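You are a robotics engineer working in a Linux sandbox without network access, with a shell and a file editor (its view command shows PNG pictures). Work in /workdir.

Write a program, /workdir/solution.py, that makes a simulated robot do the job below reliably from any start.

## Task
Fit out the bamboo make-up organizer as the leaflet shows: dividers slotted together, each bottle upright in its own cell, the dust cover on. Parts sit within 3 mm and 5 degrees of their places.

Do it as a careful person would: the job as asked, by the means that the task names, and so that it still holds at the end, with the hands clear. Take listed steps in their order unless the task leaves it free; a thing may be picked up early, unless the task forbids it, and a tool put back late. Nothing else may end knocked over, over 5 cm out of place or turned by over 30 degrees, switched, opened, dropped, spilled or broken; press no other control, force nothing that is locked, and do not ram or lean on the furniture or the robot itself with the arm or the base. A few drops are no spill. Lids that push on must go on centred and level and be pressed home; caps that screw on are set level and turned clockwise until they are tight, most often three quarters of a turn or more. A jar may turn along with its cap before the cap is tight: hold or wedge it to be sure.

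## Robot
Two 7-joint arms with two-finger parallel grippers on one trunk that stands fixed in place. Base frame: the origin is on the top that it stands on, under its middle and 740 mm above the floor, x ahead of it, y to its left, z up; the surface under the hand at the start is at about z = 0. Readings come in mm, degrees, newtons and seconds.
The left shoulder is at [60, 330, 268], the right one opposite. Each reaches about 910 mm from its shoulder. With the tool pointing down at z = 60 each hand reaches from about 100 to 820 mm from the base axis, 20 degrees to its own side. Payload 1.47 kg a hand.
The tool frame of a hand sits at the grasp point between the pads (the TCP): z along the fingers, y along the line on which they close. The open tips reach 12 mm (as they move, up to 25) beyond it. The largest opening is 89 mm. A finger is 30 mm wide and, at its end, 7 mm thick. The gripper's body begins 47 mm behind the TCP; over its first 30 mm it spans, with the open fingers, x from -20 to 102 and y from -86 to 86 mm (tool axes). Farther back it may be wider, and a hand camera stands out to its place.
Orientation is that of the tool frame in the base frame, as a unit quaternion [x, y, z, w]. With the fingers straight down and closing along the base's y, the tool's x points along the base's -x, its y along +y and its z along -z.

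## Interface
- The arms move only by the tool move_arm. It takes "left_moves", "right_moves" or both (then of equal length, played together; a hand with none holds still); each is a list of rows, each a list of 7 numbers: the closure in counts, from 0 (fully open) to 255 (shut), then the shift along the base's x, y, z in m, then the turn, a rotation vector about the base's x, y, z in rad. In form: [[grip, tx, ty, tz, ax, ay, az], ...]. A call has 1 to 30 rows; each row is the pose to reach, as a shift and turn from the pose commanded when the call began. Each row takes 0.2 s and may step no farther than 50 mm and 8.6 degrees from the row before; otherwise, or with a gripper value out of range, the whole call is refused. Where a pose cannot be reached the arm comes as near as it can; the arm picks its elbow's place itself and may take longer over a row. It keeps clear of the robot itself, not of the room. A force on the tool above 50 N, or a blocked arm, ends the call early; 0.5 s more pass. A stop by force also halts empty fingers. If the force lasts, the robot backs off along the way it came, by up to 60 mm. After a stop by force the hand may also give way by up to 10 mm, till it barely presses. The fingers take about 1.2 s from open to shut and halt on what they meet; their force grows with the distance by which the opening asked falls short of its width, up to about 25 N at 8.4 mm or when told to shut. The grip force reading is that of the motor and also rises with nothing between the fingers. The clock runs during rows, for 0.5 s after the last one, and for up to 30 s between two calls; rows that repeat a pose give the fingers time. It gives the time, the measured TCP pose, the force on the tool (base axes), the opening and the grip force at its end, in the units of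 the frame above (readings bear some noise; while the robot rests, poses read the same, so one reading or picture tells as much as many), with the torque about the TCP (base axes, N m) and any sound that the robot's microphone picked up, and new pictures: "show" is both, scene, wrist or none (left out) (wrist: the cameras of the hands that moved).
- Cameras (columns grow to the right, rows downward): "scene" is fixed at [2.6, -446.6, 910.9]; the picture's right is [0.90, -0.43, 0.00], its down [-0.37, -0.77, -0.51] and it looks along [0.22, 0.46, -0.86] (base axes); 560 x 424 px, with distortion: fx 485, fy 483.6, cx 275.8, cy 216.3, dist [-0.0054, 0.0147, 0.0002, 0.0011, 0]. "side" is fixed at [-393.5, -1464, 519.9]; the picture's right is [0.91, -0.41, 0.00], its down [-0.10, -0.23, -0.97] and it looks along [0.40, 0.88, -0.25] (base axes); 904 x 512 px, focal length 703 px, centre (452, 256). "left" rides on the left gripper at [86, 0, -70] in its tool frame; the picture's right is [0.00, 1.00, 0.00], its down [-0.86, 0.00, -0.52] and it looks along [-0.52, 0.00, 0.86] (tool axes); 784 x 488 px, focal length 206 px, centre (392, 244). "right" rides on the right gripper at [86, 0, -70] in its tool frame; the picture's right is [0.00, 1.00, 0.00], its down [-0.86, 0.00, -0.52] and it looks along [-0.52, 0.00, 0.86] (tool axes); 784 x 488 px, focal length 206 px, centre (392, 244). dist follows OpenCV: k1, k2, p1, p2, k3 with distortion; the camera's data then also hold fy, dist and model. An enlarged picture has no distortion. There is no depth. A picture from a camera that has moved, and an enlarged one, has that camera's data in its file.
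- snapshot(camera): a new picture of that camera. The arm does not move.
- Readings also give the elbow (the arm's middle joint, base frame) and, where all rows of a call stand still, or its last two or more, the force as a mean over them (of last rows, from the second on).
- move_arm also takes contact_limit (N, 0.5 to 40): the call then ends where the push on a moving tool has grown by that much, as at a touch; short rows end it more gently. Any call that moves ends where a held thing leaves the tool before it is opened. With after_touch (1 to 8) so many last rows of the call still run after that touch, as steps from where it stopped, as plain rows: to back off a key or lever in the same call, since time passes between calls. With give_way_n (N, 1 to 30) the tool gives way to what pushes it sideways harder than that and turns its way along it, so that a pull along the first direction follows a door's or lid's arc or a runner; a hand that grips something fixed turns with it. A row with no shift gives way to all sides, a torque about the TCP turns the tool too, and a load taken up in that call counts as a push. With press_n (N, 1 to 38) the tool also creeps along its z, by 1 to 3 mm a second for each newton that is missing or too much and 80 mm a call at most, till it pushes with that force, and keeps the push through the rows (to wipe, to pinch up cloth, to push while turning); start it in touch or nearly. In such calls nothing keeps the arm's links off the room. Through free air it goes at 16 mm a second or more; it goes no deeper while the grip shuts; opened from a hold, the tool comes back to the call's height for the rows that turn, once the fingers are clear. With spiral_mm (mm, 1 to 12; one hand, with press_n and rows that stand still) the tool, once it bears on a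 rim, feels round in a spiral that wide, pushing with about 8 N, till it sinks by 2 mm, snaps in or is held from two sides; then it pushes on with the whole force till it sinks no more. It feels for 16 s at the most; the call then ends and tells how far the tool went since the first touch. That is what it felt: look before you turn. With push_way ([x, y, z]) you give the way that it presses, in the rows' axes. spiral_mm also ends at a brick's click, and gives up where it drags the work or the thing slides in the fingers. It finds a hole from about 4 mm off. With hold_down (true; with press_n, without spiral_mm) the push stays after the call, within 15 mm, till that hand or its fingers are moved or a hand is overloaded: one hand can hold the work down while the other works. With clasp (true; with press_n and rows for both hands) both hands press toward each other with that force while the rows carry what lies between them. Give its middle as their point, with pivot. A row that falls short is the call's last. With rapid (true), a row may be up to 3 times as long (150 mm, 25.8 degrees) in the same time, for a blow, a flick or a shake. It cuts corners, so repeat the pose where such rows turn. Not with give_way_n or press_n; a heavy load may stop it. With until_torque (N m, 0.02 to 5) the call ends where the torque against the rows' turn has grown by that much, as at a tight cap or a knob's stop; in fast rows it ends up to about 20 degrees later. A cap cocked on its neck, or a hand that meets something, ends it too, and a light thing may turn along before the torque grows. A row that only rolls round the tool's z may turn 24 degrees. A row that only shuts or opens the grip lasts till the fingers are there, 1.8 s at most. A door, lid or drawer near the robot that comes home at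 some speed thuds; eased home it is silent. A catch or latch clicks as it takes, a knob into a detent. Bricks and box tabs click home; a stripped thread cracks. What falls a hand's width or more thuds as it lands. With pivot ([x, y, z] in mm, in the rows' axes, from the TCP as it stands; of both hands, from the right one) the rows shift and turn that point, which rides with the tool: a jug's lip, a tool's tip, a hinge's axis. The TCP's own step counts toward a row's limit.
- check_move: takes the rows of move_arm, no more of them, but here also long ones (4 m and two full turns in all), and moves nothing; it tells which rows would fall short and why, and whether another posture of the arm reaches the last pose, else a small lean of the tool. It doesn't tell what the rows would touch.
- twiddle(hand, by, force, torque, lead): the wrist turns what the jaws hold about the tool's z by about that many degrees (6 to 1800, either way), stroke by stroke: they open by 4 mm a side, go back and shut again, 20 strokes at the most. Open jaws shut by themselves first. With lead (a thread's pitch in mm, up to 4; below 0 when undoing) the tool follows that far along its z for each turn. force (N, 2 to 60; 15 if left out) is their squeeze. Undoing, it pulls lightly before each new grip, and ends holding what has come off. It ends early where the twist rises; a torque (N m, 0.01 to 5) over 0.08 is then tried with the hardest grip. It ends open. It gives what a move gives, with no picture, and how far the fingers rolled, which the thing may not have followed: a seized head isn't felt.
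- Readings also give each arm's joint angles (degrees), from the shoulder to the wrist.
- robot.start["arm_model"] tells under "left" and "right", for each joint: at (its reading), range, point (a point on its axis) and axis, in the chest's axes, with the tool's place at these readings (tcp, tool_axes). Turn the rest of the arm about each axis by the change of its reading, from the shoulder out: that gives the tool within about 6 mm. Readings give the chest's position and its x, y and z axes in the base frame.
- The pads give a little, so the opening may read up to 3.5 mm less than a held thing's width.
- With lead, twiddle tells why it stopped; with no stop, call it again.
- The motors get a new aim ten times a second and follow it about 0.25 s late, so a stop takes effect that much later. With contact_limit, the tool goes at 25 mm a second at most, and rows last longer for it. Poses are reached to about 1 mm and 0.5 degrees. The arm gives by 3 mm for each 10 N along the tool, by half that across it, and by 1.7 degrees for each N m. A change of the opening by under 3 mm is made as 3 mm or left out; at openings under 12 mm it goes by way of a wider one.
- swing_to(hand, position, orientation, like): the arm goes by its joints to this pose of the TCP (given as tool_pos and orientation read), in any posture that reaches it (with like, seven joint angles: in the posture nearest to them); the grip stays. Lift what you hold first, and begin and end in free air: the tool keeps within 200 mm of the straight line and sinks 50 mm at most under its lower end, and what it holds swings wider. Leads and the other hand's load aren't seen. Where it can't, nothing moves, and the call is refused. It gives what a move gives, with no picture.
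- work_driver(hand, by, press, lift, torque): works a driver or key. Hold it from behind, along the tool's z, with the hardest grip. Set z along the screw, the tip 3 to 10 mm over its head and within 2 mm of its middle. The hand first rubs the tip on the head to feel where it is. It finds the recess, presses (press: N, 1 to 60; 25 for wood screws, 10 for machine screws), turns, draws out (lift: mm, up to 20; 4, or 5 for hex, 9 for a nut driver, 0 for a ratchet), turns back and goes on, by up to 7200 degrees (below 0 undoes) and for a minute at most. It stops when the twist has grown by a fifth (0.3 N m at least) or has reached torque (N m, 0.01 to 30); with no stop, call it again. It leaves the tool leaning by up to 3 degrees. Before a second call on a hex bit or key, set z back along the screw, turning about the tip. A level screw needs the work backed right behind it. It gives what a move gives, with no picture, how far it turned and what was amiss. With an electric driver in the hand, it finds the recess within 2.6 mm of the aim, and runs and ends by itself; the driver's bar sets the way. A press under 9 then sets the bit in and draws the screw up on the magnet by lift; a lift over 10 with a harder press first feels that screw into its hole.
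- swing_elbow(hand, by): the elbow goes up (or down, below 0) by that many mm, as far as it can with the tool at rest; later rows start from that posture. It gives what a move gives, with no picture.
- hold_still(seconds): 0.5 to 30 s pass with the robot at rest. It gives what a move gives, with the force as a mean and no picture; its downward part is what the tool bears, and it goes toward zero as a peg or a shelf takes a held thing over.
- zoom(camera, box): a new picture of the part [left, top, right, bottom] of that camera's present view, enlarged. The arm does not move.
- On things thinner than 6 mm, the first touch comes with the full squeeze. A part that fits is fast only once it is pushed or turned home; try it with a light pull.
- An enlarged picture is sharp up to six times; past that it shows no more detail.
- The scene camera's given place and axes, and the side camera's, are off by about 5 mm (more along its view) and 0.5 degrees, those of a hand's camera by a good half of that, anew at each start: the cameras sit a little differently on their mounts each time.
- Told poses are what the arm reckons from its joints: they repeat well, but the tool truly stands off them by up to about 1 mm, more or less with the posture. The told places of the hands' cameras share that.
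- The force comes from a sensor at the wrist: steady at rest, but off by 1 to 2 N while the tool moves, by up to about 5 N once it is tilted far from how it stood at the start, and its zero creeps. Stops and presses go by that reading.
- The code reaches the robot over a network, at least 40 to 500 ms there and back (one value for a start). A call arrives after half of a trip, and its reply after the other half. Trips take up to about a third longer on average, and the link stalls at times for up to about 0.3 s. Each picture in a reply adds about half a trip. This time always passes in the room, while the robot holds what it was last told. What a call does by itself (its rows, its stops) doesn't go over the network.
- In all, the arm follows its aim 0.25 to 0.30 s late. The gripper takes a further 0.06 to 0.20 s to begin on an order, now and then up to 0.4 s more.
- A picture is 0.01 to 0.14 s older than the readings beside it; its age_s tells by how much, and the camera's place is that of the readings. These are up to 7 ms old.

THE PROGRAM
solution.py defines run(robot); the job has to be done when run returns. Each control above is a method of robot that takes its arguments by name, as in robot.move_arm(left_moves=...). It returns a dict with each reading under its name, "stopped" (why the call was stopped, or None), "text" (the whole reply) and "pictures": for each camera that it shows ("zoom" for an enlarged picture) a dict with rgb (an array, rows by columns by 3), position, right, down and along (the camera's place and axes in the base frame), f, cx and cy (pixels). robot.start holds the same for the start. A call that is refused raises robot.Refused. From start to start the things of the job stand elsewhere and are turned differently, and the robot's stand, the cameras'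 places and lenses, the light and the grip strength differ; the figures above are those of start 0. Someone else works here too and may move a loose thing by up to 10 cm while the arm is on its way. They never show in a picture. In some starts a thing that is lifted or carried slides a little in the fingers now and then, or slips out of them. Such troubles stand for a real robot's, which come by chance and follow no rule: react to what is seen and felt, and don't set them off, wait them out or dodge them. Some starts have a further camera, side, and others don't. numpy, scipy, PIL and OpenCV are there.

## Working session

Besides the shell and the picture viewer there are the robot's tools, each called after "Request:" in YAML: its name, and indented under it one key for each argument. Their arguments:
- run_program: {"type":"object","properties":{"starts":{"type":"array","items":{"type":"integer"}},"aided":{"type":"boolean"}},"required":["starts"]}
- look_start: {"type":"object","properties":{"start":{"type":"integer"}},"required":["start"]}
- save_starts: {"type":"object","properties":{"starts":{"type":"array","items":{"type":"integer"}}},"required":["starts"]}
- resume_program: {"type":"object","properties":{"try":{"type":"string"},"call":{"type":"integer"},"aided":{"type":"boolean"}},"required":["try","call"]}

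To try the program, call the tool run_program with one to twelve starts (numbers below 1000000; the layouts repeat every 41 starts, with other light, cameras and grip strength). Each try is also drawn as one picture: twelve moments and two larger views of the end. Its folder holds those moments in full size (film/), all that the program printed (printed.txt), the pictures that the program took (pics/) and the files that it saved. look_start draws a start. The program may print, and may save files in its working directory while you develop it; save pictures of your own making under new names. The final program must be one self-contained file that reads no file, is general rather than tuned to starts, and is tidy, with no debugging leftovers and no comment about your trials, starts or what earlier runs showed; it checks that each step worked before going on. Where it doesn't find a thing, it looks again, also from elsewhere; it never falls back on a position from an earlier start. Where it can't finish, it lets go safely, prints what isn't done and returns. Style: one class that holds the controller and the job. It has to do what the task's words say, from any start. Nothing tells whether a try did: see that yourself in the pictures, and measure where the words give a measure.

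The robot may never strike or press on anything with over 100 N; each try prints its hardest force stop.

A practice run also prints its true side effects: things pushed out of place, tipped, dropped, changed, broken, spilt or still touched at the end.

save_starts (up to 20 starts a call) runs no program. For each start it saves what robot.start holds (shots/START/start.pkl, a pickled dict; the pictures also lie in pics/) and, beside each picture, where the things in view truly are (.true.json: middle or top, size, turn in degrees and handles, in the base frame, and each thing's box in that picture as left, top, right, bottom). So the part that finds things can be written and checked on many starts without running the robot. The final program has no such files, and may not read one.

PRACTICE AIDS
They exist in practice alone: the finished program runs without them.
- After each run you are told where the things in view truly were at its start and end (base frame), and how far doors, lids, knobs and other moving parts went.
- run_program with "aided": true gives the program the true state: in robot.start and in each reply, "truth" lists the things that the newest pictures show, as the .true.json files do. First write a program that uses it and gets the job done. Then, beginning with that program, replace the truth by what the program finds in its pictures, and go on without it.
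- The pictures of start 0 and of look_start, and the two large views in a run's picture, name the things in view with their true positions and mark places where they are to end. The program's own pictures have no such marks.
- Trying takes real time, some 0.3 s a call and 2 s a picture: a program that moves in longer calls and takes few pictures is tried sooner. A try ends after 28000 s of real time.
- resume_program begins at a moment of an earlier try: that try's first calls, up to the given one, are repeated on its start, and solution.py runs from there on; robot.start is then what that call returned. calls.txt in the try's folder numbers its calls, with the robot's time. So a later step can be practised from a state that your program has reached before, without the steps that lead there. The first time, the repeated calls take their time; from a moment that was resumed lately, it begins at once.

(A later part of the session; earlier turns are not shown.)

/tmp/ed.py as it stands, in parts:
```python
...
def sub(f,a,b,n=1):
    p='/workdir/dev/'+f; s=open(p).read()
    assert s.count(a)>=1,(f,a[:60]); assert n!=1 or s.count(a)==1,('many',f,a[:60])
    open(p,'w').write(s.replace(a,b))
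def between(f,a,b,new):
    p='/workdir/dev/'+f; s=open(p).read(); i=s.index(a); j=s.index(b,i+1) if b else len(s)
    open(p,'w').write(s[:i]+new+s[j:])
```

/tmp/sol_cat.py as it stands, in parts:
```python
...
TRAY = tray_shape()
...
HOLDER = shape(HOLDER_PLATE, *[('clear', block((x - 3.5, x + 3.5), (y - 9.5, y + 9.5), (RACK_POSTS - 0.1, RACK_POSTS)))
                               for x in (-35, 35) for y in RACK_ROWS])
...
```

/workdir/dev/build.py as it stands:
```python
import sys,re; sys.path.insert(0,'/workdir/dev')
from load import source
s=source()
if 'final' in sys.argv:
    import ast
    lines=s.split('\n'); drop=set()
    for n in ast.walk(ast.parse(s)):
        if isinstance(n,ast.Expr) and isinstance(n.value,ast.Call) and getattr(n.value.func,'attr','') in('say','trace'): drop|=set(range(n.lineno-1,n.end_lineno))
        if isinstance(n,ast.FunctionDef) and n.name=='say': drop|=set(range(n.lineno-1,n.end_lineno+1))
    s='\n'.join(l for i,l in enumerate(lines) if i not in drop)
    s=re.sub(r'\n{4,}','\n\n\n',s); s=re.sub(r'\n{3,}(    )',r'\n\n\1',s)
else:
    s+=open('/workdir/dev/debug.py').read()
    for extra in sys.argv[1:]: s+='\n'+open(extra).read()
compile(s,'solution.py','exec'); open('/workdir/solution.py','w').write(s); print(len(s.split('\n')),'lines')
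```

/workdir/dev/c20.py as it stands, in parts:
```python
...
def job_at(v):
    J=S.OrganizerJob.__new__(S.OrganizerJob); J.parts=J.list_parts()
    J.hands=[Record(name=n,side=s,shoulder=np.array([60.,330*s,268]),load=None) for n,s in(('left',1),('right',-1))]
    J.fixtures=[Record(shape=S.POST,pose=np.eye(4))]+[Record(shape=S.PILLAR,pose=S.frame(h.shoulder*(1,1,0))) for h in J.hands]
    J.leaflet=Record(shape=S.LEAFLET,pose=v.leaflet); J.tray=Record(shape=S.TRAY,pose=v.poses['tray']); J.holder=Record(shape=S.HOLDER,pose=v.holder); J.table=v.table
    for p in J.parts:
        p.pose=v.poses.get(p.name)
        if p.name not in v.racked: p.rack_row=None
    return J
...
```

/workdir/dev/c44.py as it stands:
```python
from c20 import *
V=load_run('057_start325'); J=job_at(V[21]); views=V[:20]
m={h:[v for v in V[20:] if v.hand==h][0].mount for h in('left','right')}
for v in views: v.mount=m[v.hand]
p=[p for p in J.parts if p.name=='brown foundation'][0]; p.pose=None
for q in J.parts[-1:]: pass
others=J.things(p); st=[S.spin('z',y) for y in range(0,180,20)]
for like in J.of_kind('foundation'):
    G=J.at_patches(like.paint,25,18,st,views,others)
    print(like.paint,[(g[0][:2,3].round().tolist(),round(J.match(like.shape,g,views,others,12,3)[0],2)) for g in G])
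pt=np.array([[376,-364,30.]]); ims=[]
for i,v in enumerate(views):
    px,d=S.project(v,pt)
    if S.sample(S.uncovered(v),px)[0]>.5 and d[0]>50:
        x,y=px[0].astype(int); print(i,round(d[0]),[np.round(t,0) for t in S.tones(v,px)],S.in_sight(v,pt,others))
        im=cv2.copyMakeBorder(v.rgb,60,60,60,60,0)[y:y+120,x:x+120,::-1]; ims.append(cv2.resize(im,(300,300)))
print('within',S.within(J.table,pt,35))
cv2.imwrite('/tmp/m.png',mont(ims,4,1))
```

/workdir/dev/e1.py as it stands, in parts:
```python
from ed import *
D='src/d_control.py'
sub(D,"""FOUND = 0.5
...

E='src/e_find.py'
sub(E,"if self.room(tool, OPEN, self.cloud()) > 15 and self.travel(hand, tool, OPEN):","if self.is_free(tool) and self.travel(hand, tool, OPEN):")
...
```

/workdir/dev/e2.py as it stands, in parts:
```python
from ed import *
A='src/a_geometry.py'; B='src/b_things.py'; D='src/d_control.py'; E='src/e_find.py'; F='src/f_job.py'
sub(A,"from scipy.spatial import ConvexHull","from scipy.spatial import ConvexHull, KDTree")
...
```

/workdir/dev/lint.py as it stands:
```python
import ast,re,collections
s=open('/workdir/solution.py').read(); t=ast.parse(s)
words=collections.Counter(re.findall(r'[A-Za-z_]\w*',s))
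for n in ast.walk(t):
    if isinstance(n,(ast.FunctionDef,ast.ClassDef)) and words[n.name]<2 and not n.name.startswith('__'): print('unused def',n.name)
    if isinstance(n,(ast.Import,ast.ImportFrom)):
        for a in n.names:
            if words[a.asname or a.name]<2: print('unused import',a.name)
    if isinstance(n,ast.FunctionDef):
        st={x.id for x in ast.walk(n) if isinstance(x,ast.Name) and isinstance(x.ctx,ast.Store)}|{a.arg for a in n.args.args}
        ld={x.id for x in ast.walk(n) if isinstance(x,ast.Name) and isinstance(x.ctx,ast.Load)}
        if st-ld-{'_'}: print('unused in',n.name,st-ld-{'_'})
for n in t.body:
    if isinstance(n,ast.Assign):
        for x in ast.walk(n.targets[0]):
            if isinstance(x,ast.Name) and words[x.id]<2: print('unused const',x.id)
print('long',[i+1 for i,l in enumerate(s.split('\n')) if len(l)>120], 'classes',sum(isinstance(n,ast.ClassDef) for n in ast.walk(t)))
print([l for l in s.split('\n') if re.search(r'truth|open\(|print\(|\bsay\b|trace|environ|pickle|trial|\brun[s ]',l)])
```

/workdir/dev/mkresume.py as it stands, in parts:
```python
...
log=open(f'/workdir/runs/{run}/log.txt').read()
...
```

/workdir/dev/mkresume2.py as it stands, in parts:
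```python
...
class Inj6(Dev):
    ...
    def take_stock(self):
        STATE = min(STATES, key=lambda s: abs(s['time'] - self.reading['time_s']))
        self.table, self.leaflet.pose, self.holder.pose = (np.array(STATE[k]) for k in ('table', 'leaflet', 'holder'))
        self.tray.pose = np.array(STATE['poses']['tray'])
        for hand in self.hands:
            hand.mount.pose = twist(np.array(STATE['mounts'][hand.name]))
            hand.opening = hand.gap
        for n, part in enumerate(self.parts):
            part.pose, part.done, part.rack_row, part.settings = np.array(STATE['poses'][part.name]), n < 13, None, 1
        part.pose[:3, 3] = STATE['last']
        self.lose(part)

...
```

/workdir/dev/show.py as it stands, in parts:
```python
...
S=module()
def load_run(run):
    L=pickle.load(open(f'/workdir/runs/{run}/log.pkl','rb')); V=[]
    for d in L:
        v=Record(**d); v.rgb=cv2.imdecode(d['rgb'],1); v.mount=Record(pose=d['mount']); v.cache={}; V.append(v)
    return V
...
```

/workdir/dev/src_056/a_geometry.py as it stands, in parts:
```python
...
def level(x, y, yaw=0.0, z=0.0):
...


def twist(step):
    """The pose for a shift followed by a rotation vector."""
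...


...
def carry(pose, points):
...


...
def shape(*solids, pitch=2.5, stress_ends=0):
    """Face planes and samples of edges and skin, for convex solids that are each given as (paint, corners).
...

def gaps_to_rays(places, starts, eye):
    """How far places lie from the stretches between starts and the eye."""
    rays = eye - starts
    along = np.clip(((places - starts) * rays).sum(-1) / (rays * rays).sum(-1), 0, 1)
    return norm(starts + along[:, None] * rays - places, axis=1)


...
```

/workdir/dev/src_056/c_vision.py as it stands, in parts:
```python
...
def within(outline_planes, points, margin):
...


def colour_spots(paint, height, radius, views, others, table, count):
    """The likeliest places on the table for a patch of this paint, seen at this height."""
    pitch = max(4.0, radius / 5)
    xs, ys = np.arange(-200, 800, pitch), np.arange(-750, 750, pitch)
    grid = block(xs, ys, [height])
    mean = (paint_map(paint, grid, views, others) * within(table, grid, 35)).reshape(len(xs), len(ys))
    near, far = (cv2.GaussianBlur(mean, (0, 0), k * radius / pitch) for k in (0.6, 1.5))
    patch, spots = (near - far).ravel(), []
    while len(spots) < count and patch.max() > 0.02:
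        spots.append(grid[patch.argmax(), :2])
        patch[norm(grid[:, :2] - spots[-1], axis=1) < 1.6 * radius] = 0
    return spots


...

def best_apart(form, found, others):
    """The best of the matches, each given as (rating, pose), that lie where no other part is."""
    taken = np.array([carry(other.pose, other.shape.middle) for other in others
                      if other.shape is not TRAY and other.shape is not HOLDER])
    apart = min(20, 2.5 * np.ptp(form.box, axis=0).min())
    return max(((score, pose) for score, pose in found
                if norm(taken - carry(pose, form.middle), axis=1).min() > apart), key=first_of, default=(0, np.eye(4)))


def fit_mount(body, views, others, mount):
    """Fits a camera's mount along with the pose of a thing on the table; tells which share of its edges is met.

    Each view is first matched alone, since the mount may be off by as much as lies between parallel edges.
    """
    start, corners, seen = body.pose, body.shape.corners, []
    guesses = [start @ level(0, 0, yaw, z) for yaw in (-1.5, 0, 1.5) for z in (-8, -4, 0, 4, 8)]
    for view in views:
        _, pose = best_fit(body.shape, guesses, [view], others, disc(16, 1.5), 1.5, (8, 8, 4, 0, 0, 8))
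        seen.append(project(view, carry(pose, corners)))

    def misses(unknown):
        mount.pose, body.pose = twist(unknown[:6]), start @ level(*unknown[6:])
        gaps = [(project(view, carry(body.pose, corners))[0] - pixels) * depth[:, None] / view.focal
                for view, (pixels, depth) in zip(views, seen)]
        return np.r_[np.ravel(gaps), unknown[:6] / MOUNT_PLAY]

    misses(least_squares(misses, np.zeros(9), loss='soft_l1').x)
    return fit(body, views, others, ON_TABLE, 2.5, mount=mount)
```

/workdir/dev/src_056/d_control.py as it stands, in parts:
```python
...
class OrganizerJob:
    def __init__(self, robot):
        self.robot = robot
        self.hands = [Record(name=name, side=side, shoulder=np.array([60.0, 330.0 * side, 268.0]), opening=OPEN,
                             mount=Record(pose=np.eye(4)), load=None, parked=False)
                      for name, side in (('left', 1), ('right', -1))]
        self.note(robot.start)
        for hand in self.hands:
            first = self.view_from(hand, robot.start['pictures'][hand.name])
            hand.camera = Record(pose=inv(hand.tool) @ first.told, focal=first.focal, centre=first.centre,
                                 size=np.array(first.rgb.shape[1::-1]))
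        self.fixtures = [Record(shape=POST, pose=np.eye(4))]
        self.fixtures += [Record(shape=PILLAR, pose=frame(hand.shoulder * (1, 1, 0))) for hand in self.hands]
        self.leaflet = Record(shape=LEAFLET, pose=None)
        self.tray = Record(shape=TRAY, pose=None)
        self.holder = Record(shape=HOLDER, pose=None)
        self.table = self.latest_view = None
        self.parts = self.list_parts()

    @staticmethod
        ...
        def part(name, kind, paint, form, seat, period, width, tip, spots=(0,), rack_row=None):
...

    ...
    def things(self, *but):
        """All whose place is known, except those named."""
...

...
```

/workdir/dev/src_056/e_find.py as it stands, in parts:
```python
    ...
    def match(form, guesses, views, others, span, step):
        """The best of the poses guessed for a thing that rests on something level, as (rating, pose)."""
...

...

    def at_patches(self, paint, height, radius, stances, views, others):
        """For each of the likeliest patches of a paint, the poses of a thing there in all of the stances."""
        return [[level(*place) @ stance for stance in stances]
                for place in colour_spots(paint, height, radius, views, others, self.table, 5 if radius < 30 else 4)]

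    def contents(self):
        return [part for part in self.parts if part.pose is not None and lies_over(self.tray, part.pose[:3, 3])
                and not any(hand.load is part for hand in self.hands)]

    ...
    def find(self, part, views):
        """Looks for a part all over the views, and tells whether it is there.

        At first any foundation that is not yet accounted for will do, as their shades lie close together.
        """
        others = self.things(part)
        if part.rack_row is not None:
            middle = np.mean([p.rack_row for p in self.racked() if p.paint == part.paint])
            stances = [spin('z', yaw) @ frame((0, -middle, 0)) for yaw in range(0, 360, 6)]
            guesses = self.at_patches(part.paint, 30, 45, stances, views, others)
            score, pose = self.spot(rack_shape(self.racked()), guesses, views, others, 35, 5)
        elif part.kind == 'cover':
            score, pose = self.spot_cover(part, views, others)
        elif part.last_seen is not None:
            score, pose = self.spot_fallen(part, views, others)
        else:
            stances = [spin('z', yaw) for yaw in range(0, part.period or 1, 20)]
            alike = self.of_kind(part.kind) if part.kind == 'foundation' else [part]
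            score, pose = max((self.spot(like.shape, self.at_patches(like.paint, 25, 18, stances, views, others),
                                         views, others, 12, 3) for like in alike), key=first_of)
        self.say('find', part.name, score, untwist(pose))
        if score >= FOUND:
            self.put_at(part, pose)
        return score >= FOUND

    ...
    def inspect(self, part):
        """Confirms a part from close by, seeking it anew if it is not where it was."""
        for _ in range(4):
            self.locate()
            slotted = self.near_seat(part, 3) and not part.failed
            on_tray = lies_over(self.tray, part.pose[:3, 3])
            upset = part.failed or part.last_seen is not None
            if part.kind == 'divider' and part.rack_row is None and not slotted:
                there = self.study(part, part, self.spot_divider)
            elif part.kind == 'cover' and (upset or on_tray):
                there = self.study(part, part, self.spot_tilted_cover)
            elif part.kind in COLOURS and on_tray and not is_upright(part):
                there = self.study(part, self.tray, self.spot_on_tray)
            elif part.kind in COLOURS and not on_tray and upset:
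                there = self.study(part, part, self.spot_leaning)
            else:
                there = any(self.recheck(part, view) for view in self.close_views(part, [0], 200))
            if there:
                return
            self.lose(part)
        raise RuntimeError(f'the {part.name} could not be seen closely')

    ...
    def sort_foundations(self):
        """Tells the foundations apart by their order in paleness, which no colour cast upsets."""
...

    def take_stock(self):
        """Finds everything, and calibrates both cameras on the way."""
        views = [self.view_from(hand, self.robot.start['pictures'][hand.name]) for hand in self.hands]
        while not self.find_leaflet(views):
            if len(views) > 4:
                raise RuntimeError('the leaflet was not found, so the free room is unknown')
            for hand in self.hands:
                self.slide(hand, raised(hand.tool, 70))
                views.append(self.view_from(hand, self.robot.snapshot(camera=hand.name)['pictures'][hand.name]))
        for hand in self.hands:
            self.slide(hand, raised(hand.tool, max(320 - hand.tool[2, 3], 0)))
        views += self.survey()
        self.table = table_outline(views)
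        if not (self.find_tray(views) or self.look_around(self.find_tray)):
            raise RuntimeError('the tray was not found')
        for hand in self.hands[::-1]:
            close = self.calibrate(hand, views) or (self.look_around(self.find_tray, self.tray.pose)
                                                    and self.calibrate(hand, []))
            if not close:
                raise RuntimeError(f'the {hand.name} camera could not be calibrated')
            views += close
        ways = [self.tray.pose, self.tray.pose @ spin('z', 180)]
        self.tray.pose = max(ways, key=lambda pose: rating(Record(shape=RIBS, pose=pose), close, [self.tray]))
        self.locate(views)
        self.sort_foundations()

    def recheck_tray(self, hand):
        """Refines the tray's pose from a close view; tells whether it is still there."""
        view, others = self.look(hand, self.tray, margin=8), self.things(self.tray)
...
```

```bash
cd /workdir/dev && cat > /tmp/e.py <<'EOF'
from ed import *
sub('src/a_geometry.py', '''def gaps_to_rays(''', '''def depth_in(body, points):
    """How far the deepest of the points lies within a body."""
    local = carry(inv(body.pose), points)
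    return -min((local @ planes[:, :3].T + planes[:, 3]).max(1).min() for planes in body.shape.planes)


def gaps_to_rays(''')
sub('src/c_vision.py', '''def colour_spots(paint, height, radius, views, others, table, count):
    """The likeliest places on the table for a patch of this paint, seen at this height."""''',
'''def colour_spots(paint, height, radius, views, others, allowed, count):
    """The likeliest of the allowed places for a patch of this paint, seen at this height."""''')
sub('src/c_vision.py', '* within(table, grid, 35))', '* allowed(grid))')
between('src/c_vision.py', 'def best_apart(', 'def fit_mount(', '''def best_apart(form, found, others):
    """The best of the matches, each given as (rating, pose), that lie where no other thing is."""
    size = np.ptp(form.box, axis=0)
    core = form.middle + np.outer(np.linspace(-0.45, 0.45, 7), np.diag(size)[size.argmax()])
    taken = np.array([carry(other.pose, other.shape.middle) for other in others
                      if other.shape is not TRAY and other.shape is not HOLDER])

    def apart(pose):
        return norm(taken - carry(pose, form.middle), axis=1).min() > min(20, 2.5 * size.min()) \\
            and all(depth_in(other, carry(pose, core)) < 3 for other in others)

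    return max((match for match in found if apart(match[1])), key=first_of, default=(0, np.eye(4)))


''')
between('src/e_find.py', '    def at_patches(', '    def contents(', '''    def over_open_table(self, points):
        """Which of the points lie over the table, off its edge and off the feet of the robot and the leaflet."""
        fixed = np.vstack([carry(body.pose, body.shape.cloud) for body in (self.leaflet, *self.fixtures)])
        gaps = KDTree(fixed[fixed[:, 2] < 12, :2]).query(points[:, :2], distance_upper_bound=13)[0]
        return within(self.table, points, 35) & (gaps > 12)

    def at_patches(self, paint, height, radius, stances, views, others):
        """For each of the likeliest patches of a paint, the poses of a thing there in all of the stances."""
        places = colour_spots(paint, height, radius, views, others, self.over_open_table, 5 if radius < 30 else 4)
        return [[level(*place) @ stance for stance in stances] for place in places]

''')
sub('src/e_find.py', '''        elif part.last_seen is not None:
            score, pose = self.spot_fallen''', '''        elif self.stock_taken:
            score, pose = self.spot_fallen''')
sub('src/e_find.py', '''            upset = part.failed or part.last_seen is not None
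''', '''            upset = self.stock_taken and (part.failed or part.last_seen is not None)
''')
sub('src/e_find.py', '''        self.sort_foundations()

''', '''        self.sort_foundations()
        self.stock_taken = True

''')
sub('src/d_control.py', '''        self.table = self.latest_view = None
''', '''        self.table = self.latest_view = None
        self.stock_taken = False
''')
EOF
PYTHONPATH=. python3 /tmp/e.py; sed -i 's/J.table=v.table$/J.table=v.table; J.stock_taken=True/' c20.py; sed -i "s/^        self.tray.pose = np.array(STATE\['poses'\]\['tray'\])/&\n        self.stock_taken = True/" mkresume.py mkresume2.py; python3 c44.py | head -3; cat > c46.py <<'EOF'
"""offline: every logged find of a fallen part and every study, with the present code, against the log"""
from c20 import *
from multiprocessing import Pool
def one(run):
    V=load_run(run); out=[]; last=None
    for l in open(f'/workdir/runs/{run}/log.txt'):
        m=re.match(r'.*\] LOSE (.*?) \[(.*?)\]',l)
        if m: last=(m[1],np.array(m[2].split(),float))
        m=re.match(r'.*\|v(\d+)\] find (.*?) (\d\.\d\d) \[(.*)\]',l)
        if m and last and last[0]==m[2] and float(m[3])>=.5 and 'cover' not in m[2]:
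            i=int(m[1]); J=job_at(V[i]); p=[p for p in J.parts if p.name==m[2]][0]; pose=S.twist(np.array(m[4].split(),float))
            if p.rack_row is not None: continue
            p.pose=None
            kept=S.best_apart(p.shape,[(1,pose)],J.things(p))[0]
            ts=[t for t in V[i].truth or () if p.name.split()[0] in t['name'] and p.kind in t['name']]
            d=min([norm(S.carry(pose,p.shape.middle)-t['centre']) for t in ts],default=999)
            out.append((run,i,p.name,m[3],kept,round(d),bool(J.over_open_table(S.carry(pose,p.shape.middle)[None])[0])))
    return out
if __name__=='__main__':
    runs=[d.split('/')[-1] for d in sorted(glob.glob('/workdir/runs/0[2-5]*_start*')) if glob.glob(d+'/log.pkl') and int(d.split('/')[-1][:3])>=27 and 'LOSE' in open(d+'/log.txt').read()]
    R=sum(Pool(2).map(one,runs,1),[])
    print(len(R),'true',sum(r[5]<20 for r in R),'true rejected',[r for r in R if r[5]<20 and not (r[4] and r[6])])
    print('false',sum(r[5]>=20 for r in R),'rejected',sum(r[5]>=20 and not r[4] for r in R))
EOF
time python3 c46.py
```

```text
cream [([380.0, -362.0], 0.74), ([540.0, 46.0], 0.19), ([-72.0, 58.0], 0.1), ([-76.0, 90.0], 0.12), ([364.0, -338.0], 0.17)]
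beige [([396.0, -78.0], 0.58), ([224.0, 30.0], 0.36), ([340.0, -58.0], 0.35), ([300.0, -62.0], 0.3), ([336.0, 34.0], 0.37)]
brown [([136.0, -38.0], 0.5), ([208.0, 26.0], 0.29), ([216.0, -66.0], 0.33), ([212.0, -34.0], 0.27), ([216.0, -2.0], 0.28)]
148 true 130 true rejected []
false 18 rejected 2
real	0m23.179s
user	0m40.986s
sys	0m3.043s
```

```bash
cd /workdir && python3 dev/build.py final && python3 dev/lint.py && cp solution.py dev/final_058.py && rm -rf dev/src_058 && cp -r dev/src dev/src_058 && wc -l solution.py && python3 -c "import ast;ast.parse(open('solution.py').read())" && ls runs | tail -5
```

```text
1847 lines
long [] classes 1
['        """The robot\'s rows for the poses; their turns run on past half a circle."""', "            print(f'Stopped: {trouble}. Not done:', ', '.join(part.name for part in self.parts if not part.done))"]
1846 solution.py
056_start325
056_start326
056_start327
056_start328
057_start325
```

Request:
run_program:
  starts: [329,330,331,332,333,334]

```text
start 329: the program ran to its end; ended at 1370 s after 1005 calls; force stops 0; side effects: none; picture: runs/058_start329/film.png
truly, at the start (base frame, mm): bamboo organizer middle [223.0, 43.0, 19.0], turned -93.0 degrees; long brown divider middle [207.0, 240.0, 23.0], turned -95.0 degrees; short cream divider middle [286.0, 232.0, 23.0], turned -95.0 degrees; long brown divider middle [247.0, 236.0, 23.0], turned -95.0 degrees; short cream divider middle [326.0, 229.0, 23.0], turned -95.0 degrees; brown foundation bottle middle [380.0, -375.0, 37.0], turned -112.0 degrees; beige foundation bottle middle [186.0, -188.0, 37.0], turned 136.0 degrees; cream foundation bottle middle [512.0, -252.0, 37.0], turned 28.0 degrees; purple nail lacquer bottle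 middle [291.0, -297.0, 35.0], turned -98.0 degrees; red nail lacquer bottle middle [484.0, -40.0, 35.0], turned 89.0 degrees; pink nail lacquer bottle middle [325.0, -180.0, 35.0], turned 92.0 degrees; green serum bottle middle [341.0, -108.0, 39.0], turned 73.0 degrees; orange serum bottle middle [399.0, -8.0, 39.0], turned -95.0 degrees; blue serum bottle middle [396.0, -213.0, 39.0], turned 77.0 degrees; clear dust cover middle [573.0, 305.0, 55.0], turned 77.0 degrees; divider holder middle [266.0, 234.0, 9.0], turned -95.0 degrees
truly, at the end (base frame, mm): bamboo organizer middle [224.0, 43.0, 19.0], turned -93.0 degrees; long brown divider middle [223.0, 28.0, 23.0], turned -3.0 degrees; short cream divider middle [250.0, 41.0, 23.0], turned -94.0 degrees; long brown divider middle [226.0, 74.0, 23.0], turned -3.0 degrees; short cream divider middle [198.0, 45.0, 23.0], turned -93.0 degrees; brown foundation bottle middle [280.0, 89.0, 45.0], turned -93.0 degrees; beige foundation bottle middle [227.0, 93.0, 45.0], turned 87.0 degrees; cream foundation bottle middle [174.0, 95.0, 45.0], turned 87.0 degrees; purple nail lacquer bottle middle [277.0, 49.0, 43.0], turned -93.0 degrees; red nail lacquer bottle middle [225.0, 52.0, 43.0], turned 87.0 degrees; pink nail lacquer bottle middle [171.0, 55.0, 43.0], turned 87.0 degrees; green serum bottle middle [274.0, -1.0, 47.0], turned 111.0 degrees; orange serum bottle middle [220.0, 2.0, 47.0], turned -55.0 degrees; blue serum bottle middle [169.0, 5.0, 47.0], turned -114.0 degrees; clear dust cover middle [224.0, 44.0, 63.0], turned 87.0 degrees

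start 330: the program ran to its end; ended at 1195 s after 786 calls; force stops 0; side effects: none; picture: runs/058_start330/film.png
truly, at the start (base frame, mm): bamboo organizer middle [218.0, 112.0, 19.0], turned 141.0 degrees; long brown divider middle [346.0, 336.0, 23.0], turned -63.0 degrees; short cream divider middle [418.0, 372.0, 23.0], turned -63.0 degrees; long brown divider middle [382.0, 354.0, 23.0], turned -63.0 degrees; short cream divider middle [454.0, 390.0, 23.0], turned -63.0 degrees; brown foundation bottle middle [471.0, -199.0, 37.0], turned -137.0 degrees; beige foundation bottle middle [494.0, -35.0, 37.0], turned -37.0 degrees; cream foundation bottle middle [162.0, -187.0, 37.0], turned -75.0 degrees; purple nail lacquer bottle middle [303.0, -201.0, 35.0], turned 28.0 degrees; red nail lacquer bottle middle [413.0, 118.0, 35.0], turned -31.0 degrees; pink nail lacquer bottle middle [501.0, -294.0, 35.0], turned 63.0 degrees; green serum bottle middle [383.0, -7.0, 39.0], turned 16.0 degrees; orange serum bottle middle [230.0, -74.0, 39.0], turned 62.0 degrees; blue serum bottle middle [384.0, -140.0, 39.0], turned 4.0 degrees; clear dust cover middle [627.0, 404.0, 55.0], turned -119.0 degrees; organizer leaflet middle [647.0, -70.0, 133.0], turned -90.0 degrees
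truly, at the end (base frame, mm): bamboo organizer middle [218.0, 112.0, 19.0], turned 141.0 degrees; long brown divider middle [207.0, 121.0, 23.0], turned -129.0 degrees; short cream divider middle [202.0, 90.0, 23.0], turned 141.0 degrees; long brown divider middle [242.0, 92.0, 23.0], turned -128.0 degrees; short cream divider middle [235.0, 132.0, 23.0], turned 142.0 degrees; brown foundation bottle middle [224.0, 40.0, 45.0], turned -39.0 degrees; beige foundation bottle middle [257.0, 81.0, 45.0], turned -39.0 degrees; cream foundation bottle middle [289.0, 123.0, 45.0], turned -38.0 degrees; purple nail lacquer bottle middle [192.0, 66.0, 43.0], turned 142.0 degrees; red nail lacquer bottle middle [225.0, 107.0, 43.0], turned -39.0 degrees; pink nail lacquer bottle middle [257.0, 148.0, 43.0], turned 141.0 degrees; green serum bottle middle [153.0, 96.0, 47.0], turned -26.0 degrees; orange serum bottle middle [186.0, 138.0, 47.0], turned 71.0 degrees; blue serum bottle middle [218.0, 178.0, 47.0], turned 55.0 degrees; clear dust cover middle [218.0, 112.0, 63.0], turned 142.0 degrees

start 331: the program ran to its end; ended at 7815 s after 11761 calls; force stops 0; side effects: none; picture: runs/058_start331/film.png
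truly, at the start (base frame, mm): bamboo organizer middle [358.0, 27.0, 19.0], turned 13.0 degrees; long brown divider middle [307.0, 298.0, 23.0], turned -116.0 degrees; short cream divider middle [379.0, 263.0, 23.0], turned -116.0 degrees; long brown divider middle [343.0, 281.0, 23.0], turned -116.0 degrees; short cream divider middle [415.0, 246.0, 23.0], turned -116.0 degrees; brown foundation bottle middle [173.0, -30.0, 37.0], turned -118.0 degrees; beige foundation bottle middle [259.0, -178.0, 37.0], turned 97.0 degrees; cream foundation bottle middle [498.0, -64.0, 37.0], turned 11.0 degrees; purple nail lacquer bottle middle [187.0, -95.0, 35.0], turned 67.0 degrees; red nail lacquer bottle middle [440.0, -148.0, 35.0], turned -147.0 degrees; pink nail lacquer bottle middle [533.0, -267.0, 35.0], turned -16.0 degrees; green serum bottle middle [127.0, -202.0, 39.0], turned 165.0 degrees; orange serum bottle middle [296.0, -378.0, 39.0], turned -157.0 degrees; blue serum bottle middle [337.0, -167.0, 39.0], turned -139.0 degrees; clear dust cover middle [625.0, 304.0, 55.0], turned -5.0 degrees; divider holder middle [361.0, 272.0, 9.0], turned -116.0 degrees
truly, at the end (base frame, mm): bamboo organizer middle [358.0, 27.0, 19.0], turned 13.0 degrees; long brown divider middle [372.0, 30.0, 23.0], turned 103.0 degrees; short cream divider middle [352.0, 53.0, 23.0], turned 13.0 degrees; long brown divider middle [328.0, 20.0, 23.0], turned 103.0 degrees; short cream divider middle [364.0, 1.0, 23.0], turned 13.0 degrees; brown foundation bottle middle [298.0, 68.0, 45.0], turned -167.0 degrees; beige foundation bottle middle [310.0, 16.0, 45.0], turned -167.0 degrees; cream foundation bottle middle [323.0, -35.0, 45.0], turned 13.0 degrees; purple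 nail lacquer bottle middle [338.0, 77.0, 43.0], turned 13.0 degrees; red nail lacquer bottle middle [351.0, 26.0, 43.0], turned -167.0 degrees; pink nail lacquer bottle middle [362.0, -27.0, 43.0], turned 14.0 degrees; green serum bottle middle [386.0, 89.0, 47.0], turned -141.0 degrees; orange serum bottle middle [397.0, 36.0, 47.0], turned -167.0 degrees; blue serum bottle middle [410.0, -16.0, 47.0], turned -103.0 degrees; clear dust cover middle [625.0, 304.0, 55.0], turned -5.0 degrees; divider holder middle [361.0, 272.0, 9.0], turned -116.0 degrees
Stopped: the dust cover was not found. Not done: dust cover

start 332: the program ran to its end; ended at 969 s after 750 calls; force stops 0; side effects: none; picture: runs/058_start332/film.png
truly, at the start (base frame, mm): bamboo organizer middle [334.0, 34.0, 19.0], turned -177.0 degrees; long brown divider middle [228.0, 268.0, 23.0], turned -106.0 degrees; short cream divider middle [305.0, 246.0, 23.0], turned -106.0 degrees; long brown divider middle [266.0, 257.0, 23.0], turned -106.0 degrees; short cream divider middle [343.0, 235.0, 23.0], turned -106.0 degrees; brown foundation bottle middle [157.0, -375.0, 37.0], turned -127.0 degrees; beige foundation bottle middle [207.0, -6.0, 37.0], turned 2.0 degrees; cream foundation bottle middle [551.0, -219.0, 37.0], turned -44.0 degrees; purple nail lacquer bottle middle [237.0, -103.0, 35.0], turned 93.0 degrees; red nail lacquer bottle middle [331.0, -275.0, 35.0], turned -9.0 degrees; pink nail lacquer bottle middle [474.0, -210.0, 35.0], turned -132.0 degrees; green serum bottle middle [489.0, 1.0, 39.0], turned 76.0 degrees; orange serum bottle middle [222.0, -209.0, 39.0], turned -23.0 degrees; blue serum bottle middle [407.0, -197.0, 39.0],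 turned -150.0 degrees; clear dust cover middle [507.0, 365.0, 55.0], turned -175.0 degrees; organizer leaflet middle [692.0, -159.0, 133.0], turned -88.0 degrees
truly, at the end (base frame, mm): bamboo organizer middle [335.0, 34.0, 19.0], turned -177.0 degrees; long brown divider middle [320.0, 33.0, 23.0], turned -87.0 degrees; short cream divider middle [337.0, 7.0, 23.0], turned -177.0 degrees; long brown divider middle [365.0, 36.0, 23.0], turned -87.0 degrees; short cream divider middle [333.0, 60.0, 23.0], turned -177.0 degrees; brown foundation bottle middle [387.0, -15.0, 45.0], turned 4.0 degrees; beige foundation bottle middle [384.0, 38.0, 45.0], turned 4.0 degrees; cream foundation bottle middle [381.0, 90.0, 45.0], turned 3.0 degrees; purple nail lacquer bottle middle [346.0, -18.0, 43.0], turned 3.0 degrees; red nail lacquer bottle middle [343.0, 35.0, 43.0], turned 3.0 degrees; pink nail lacquer bottle middle [340.0, 87.0, 43.0], turned -177.0 degrees; green serum bottle middle [296.0, -21.0, 47.0], turned 78.0 degrees; orange serum bottle middle [293.0, 32.0, 47.0], turned -24.0 degrees; blue serum bottle middle [291.0, 84.0, 47.0], turned -93.0 degrees; clear dust cover middle [335.0, 35.0, 63.0], turned -177.0 degrees

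start 333: the program ran to its end; ended at 1103 s after 761 calls; force stops 0; side effects: none; picture: runs/058_start333/film.png
truly, at the start (base frame, mm): bamboo organizer middle [471.0, -99.0, 19.0], turned -6.0 degrees; long brown divider middle [214.0, 131.0, 23.0], turned -127.0 degrees; short cream divider middle [278.0, 82.0, 23.0], turned -127.0 degrees; long brown divider middle [246.0, 107.0, 23.0], turned -127.0 degrees; short cream divider middle [310.0, 58.0, 23.0], turned -127.0 degrees; brown foundation bottle middle [119.0, -214.0, 37.0], turned -113.0 degrees; beige foundation bottle middle [392.0, -253.0, 37.0], turned -84.0 degrees; cream foundation bottle middle [511.0, -313.0, 37.0], turned -25.0 degrees; purple nail lacquer bottle middle [279.0, -47.0, 35.0], turned 43.0 degrees; red nail lacquer bottle middle [283.0, -221.0, 35.0], turned 161.0 degrees; pink nail lacquer bottle middle [315.0, -352.0, 35.0], turned 166.0 degrees; green serum bottle middle [135.0, -445.0, 39.0], turned -62.0 degrees; orange serum bottle middle [150.0, -46.0, 39.0], turned -39.0 degrees; blue serum bottle middle [431.0, -357.0, 39.0], turned -153.0 degrees; clear dust cover middle [566.0, 190.0, 55.0], turned 173.0 degrees; organizer leaflet middle [677.0, -270.0, 133.0], turned -90.0 degrees
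truly, at the end (base frame, mm): bamboo organizer middle [472.0, -98.0, 19.0], turned -6.0 degrees; long brown divider middle [486.0, -100.0, 23.0], turned -96.0 degrees; short cream divider middle [475.0, -72.0, 23.0], turned -5.0 degrees; long brown divider middle [442.0, -95.0, 23.0], turned -96.0 degrees; short cream divider middle [469.0, -125.0, 23.0], turned -6.0 degrees; brown foundation bottle middle [429.0, -40.0, 45.0], turned 173.0 degrees; beige foundation bottle middle [423.0, -93.0, 45.0], turned -6.0 degrees; cream foundation bottle middle [419.0, -146.0, 45.0], turned -6.0 degrees; purple nail lacquer bottle middle [471.0, -45.0, 43.0], turned -5.0 degrees; red nail lacquer bottle middle [464.0, -98.0, 43.0], turned 173.0 degrees; pink nail lacquer bottle middle [459.0, -151.0, 43.0], turned 174.0 degrees; green serum bottle middle [517.0, -50.0, 47.0], turned -72.0 degrees; orange serum bottle middle [512.0, -103.0, 47.0], turned -83.0 degrees; blue serum bottle middle [507.0, -155.0, 47.0], turned -110.0 degrees; clear dust cover middle [472.0, -98.0, 63.0], turned 174.0 degrees

start 334: the program ran to its end; ended at 1183 s after 768 calls; force stops 0; side effects: none; picture: runs/058_start334/film.png
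truly, at the start (base frame, mm): bamboo organizer middle [252.0, 180.0, 19.0], turned -99.0 degrees; long brown divider middle [177.0, 441.0, 23.0], turned -116.0 degrees; short cream divider middle [249.0, 406.0, 23.0], turned -116.0 degrees; long brown divider middle [213.0, 424.0, 23.0], turned -116.0 degrees; short cream divider middle [285.0, 389.0, 23.0], turned -116.0 degrees; brown foundation bottle middle [296.0, -117.0, 37.0], turned -145.0 degrees; beige foundation bottle middle [195.0, -179.0, 37.0], turned 15.0 degrees; cream foundation bottle middle [423.0, -18.0, 37.0], turned 77.0 degrees; purple nail lacquer bottle middle [512.0, -133.0, 35.0], turned 39.0 degrees; red nail lacquer bottle middle [414.0, 78.0, 35.0], turned 150.0 degrees; pink nail lacquer bottle middle [490.0, 23.0, 35.0], turned -56.0 degrees; green serum bottle middle [400.0, -170.0, 39.0], turned 23.0 degrees; orange serum bottle middle [280.0, 30.0, 39.0], turned 134.0 degrees; blue serum bottle middle [82.0, 104.0, 39.0], turned -135.0 degrees; clear dust cover middle [491.0, 408.0, 55.0], turned 96.0 degrees; organizer leaflet middle [671.0, 96.0, 133.0], turned -91.0 degrees
truly, at the end (base frame, mm): bamboo organizer middle [253.0, 180.0, 19.0], turned -100.0 degrees; long brown divider middle [250.0, 166.0, 23.0], turned 170.0 degrees; short cream divider middle [279.0, 175.0, 23.0], turned -100.0 degrees; long brown divider middle [258.0, 210.0, 23.0], turned 170.0 degrees; short cream divider middle [227.0, 185.0, 23.0], turned -100.0 degrees; brown foundation bottle middle [314.0, 219.0, 45.0], turned -99.0 degrees; beige foundation bottle middle [261.0, 229.0, 45.0], turned 79.0 degrees; cream foundation bottle middle [209.0, 236.0, 45.0], turned 81.0 degrees;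 purple nail lacquer bottle middle [307.0, 179.0, 43.0], turned 81.0 degrees; red nail lacquer bottle middle [253.0, 188.0, 43.0], turned 80.0 degrees; pink nail lacquer bottle middle [202.0, 197.0, 43.0], turned -100.0 degrees; green serum bottle middle [298.0, 130.0, 47.0], turned 55.0 degrees; orange serum bottle middle [247.0, 140.0, 47.0], turned 119.0 degrees; blue serum bottle middle [193.0, 149.0, 47.0], turned -108.0 degrees; clear dust cover middle [253.0, 180.0, 63.0], turned 80.0 degrees; divider holder middle [231.0, 415.0, 9.0], turned -116.0 degrees
```

```bash
cd /workdir && ls runs/058_start331 && wc -l runs/058_start331/calls.txt && cat runs/058_start331/printed.txt | tail -5 && ls runs/058_start331/pics | wc -l && awk '{print $0}' runs/058_start331/calls.txt | sed -n '1,3p;700,705p' | cut -c1-200
```

```text
calls.txt
film
film.png
pics
printed.txt
solution.py
11761 runs/058_start331/calls.txt
Stopped: the dust cover was not found. Not done: dust cover
366
1 3.6 s move_arm
2 5.2 s move_arm
3 5.6 s check_move
700 1130.3 s move_arm
701 1131.8 s move_arm
702 1133.1 s move_arm
703 1135.4 s move_arm
704 1137.9 s move_arm
705 1138.3 s check_move
```

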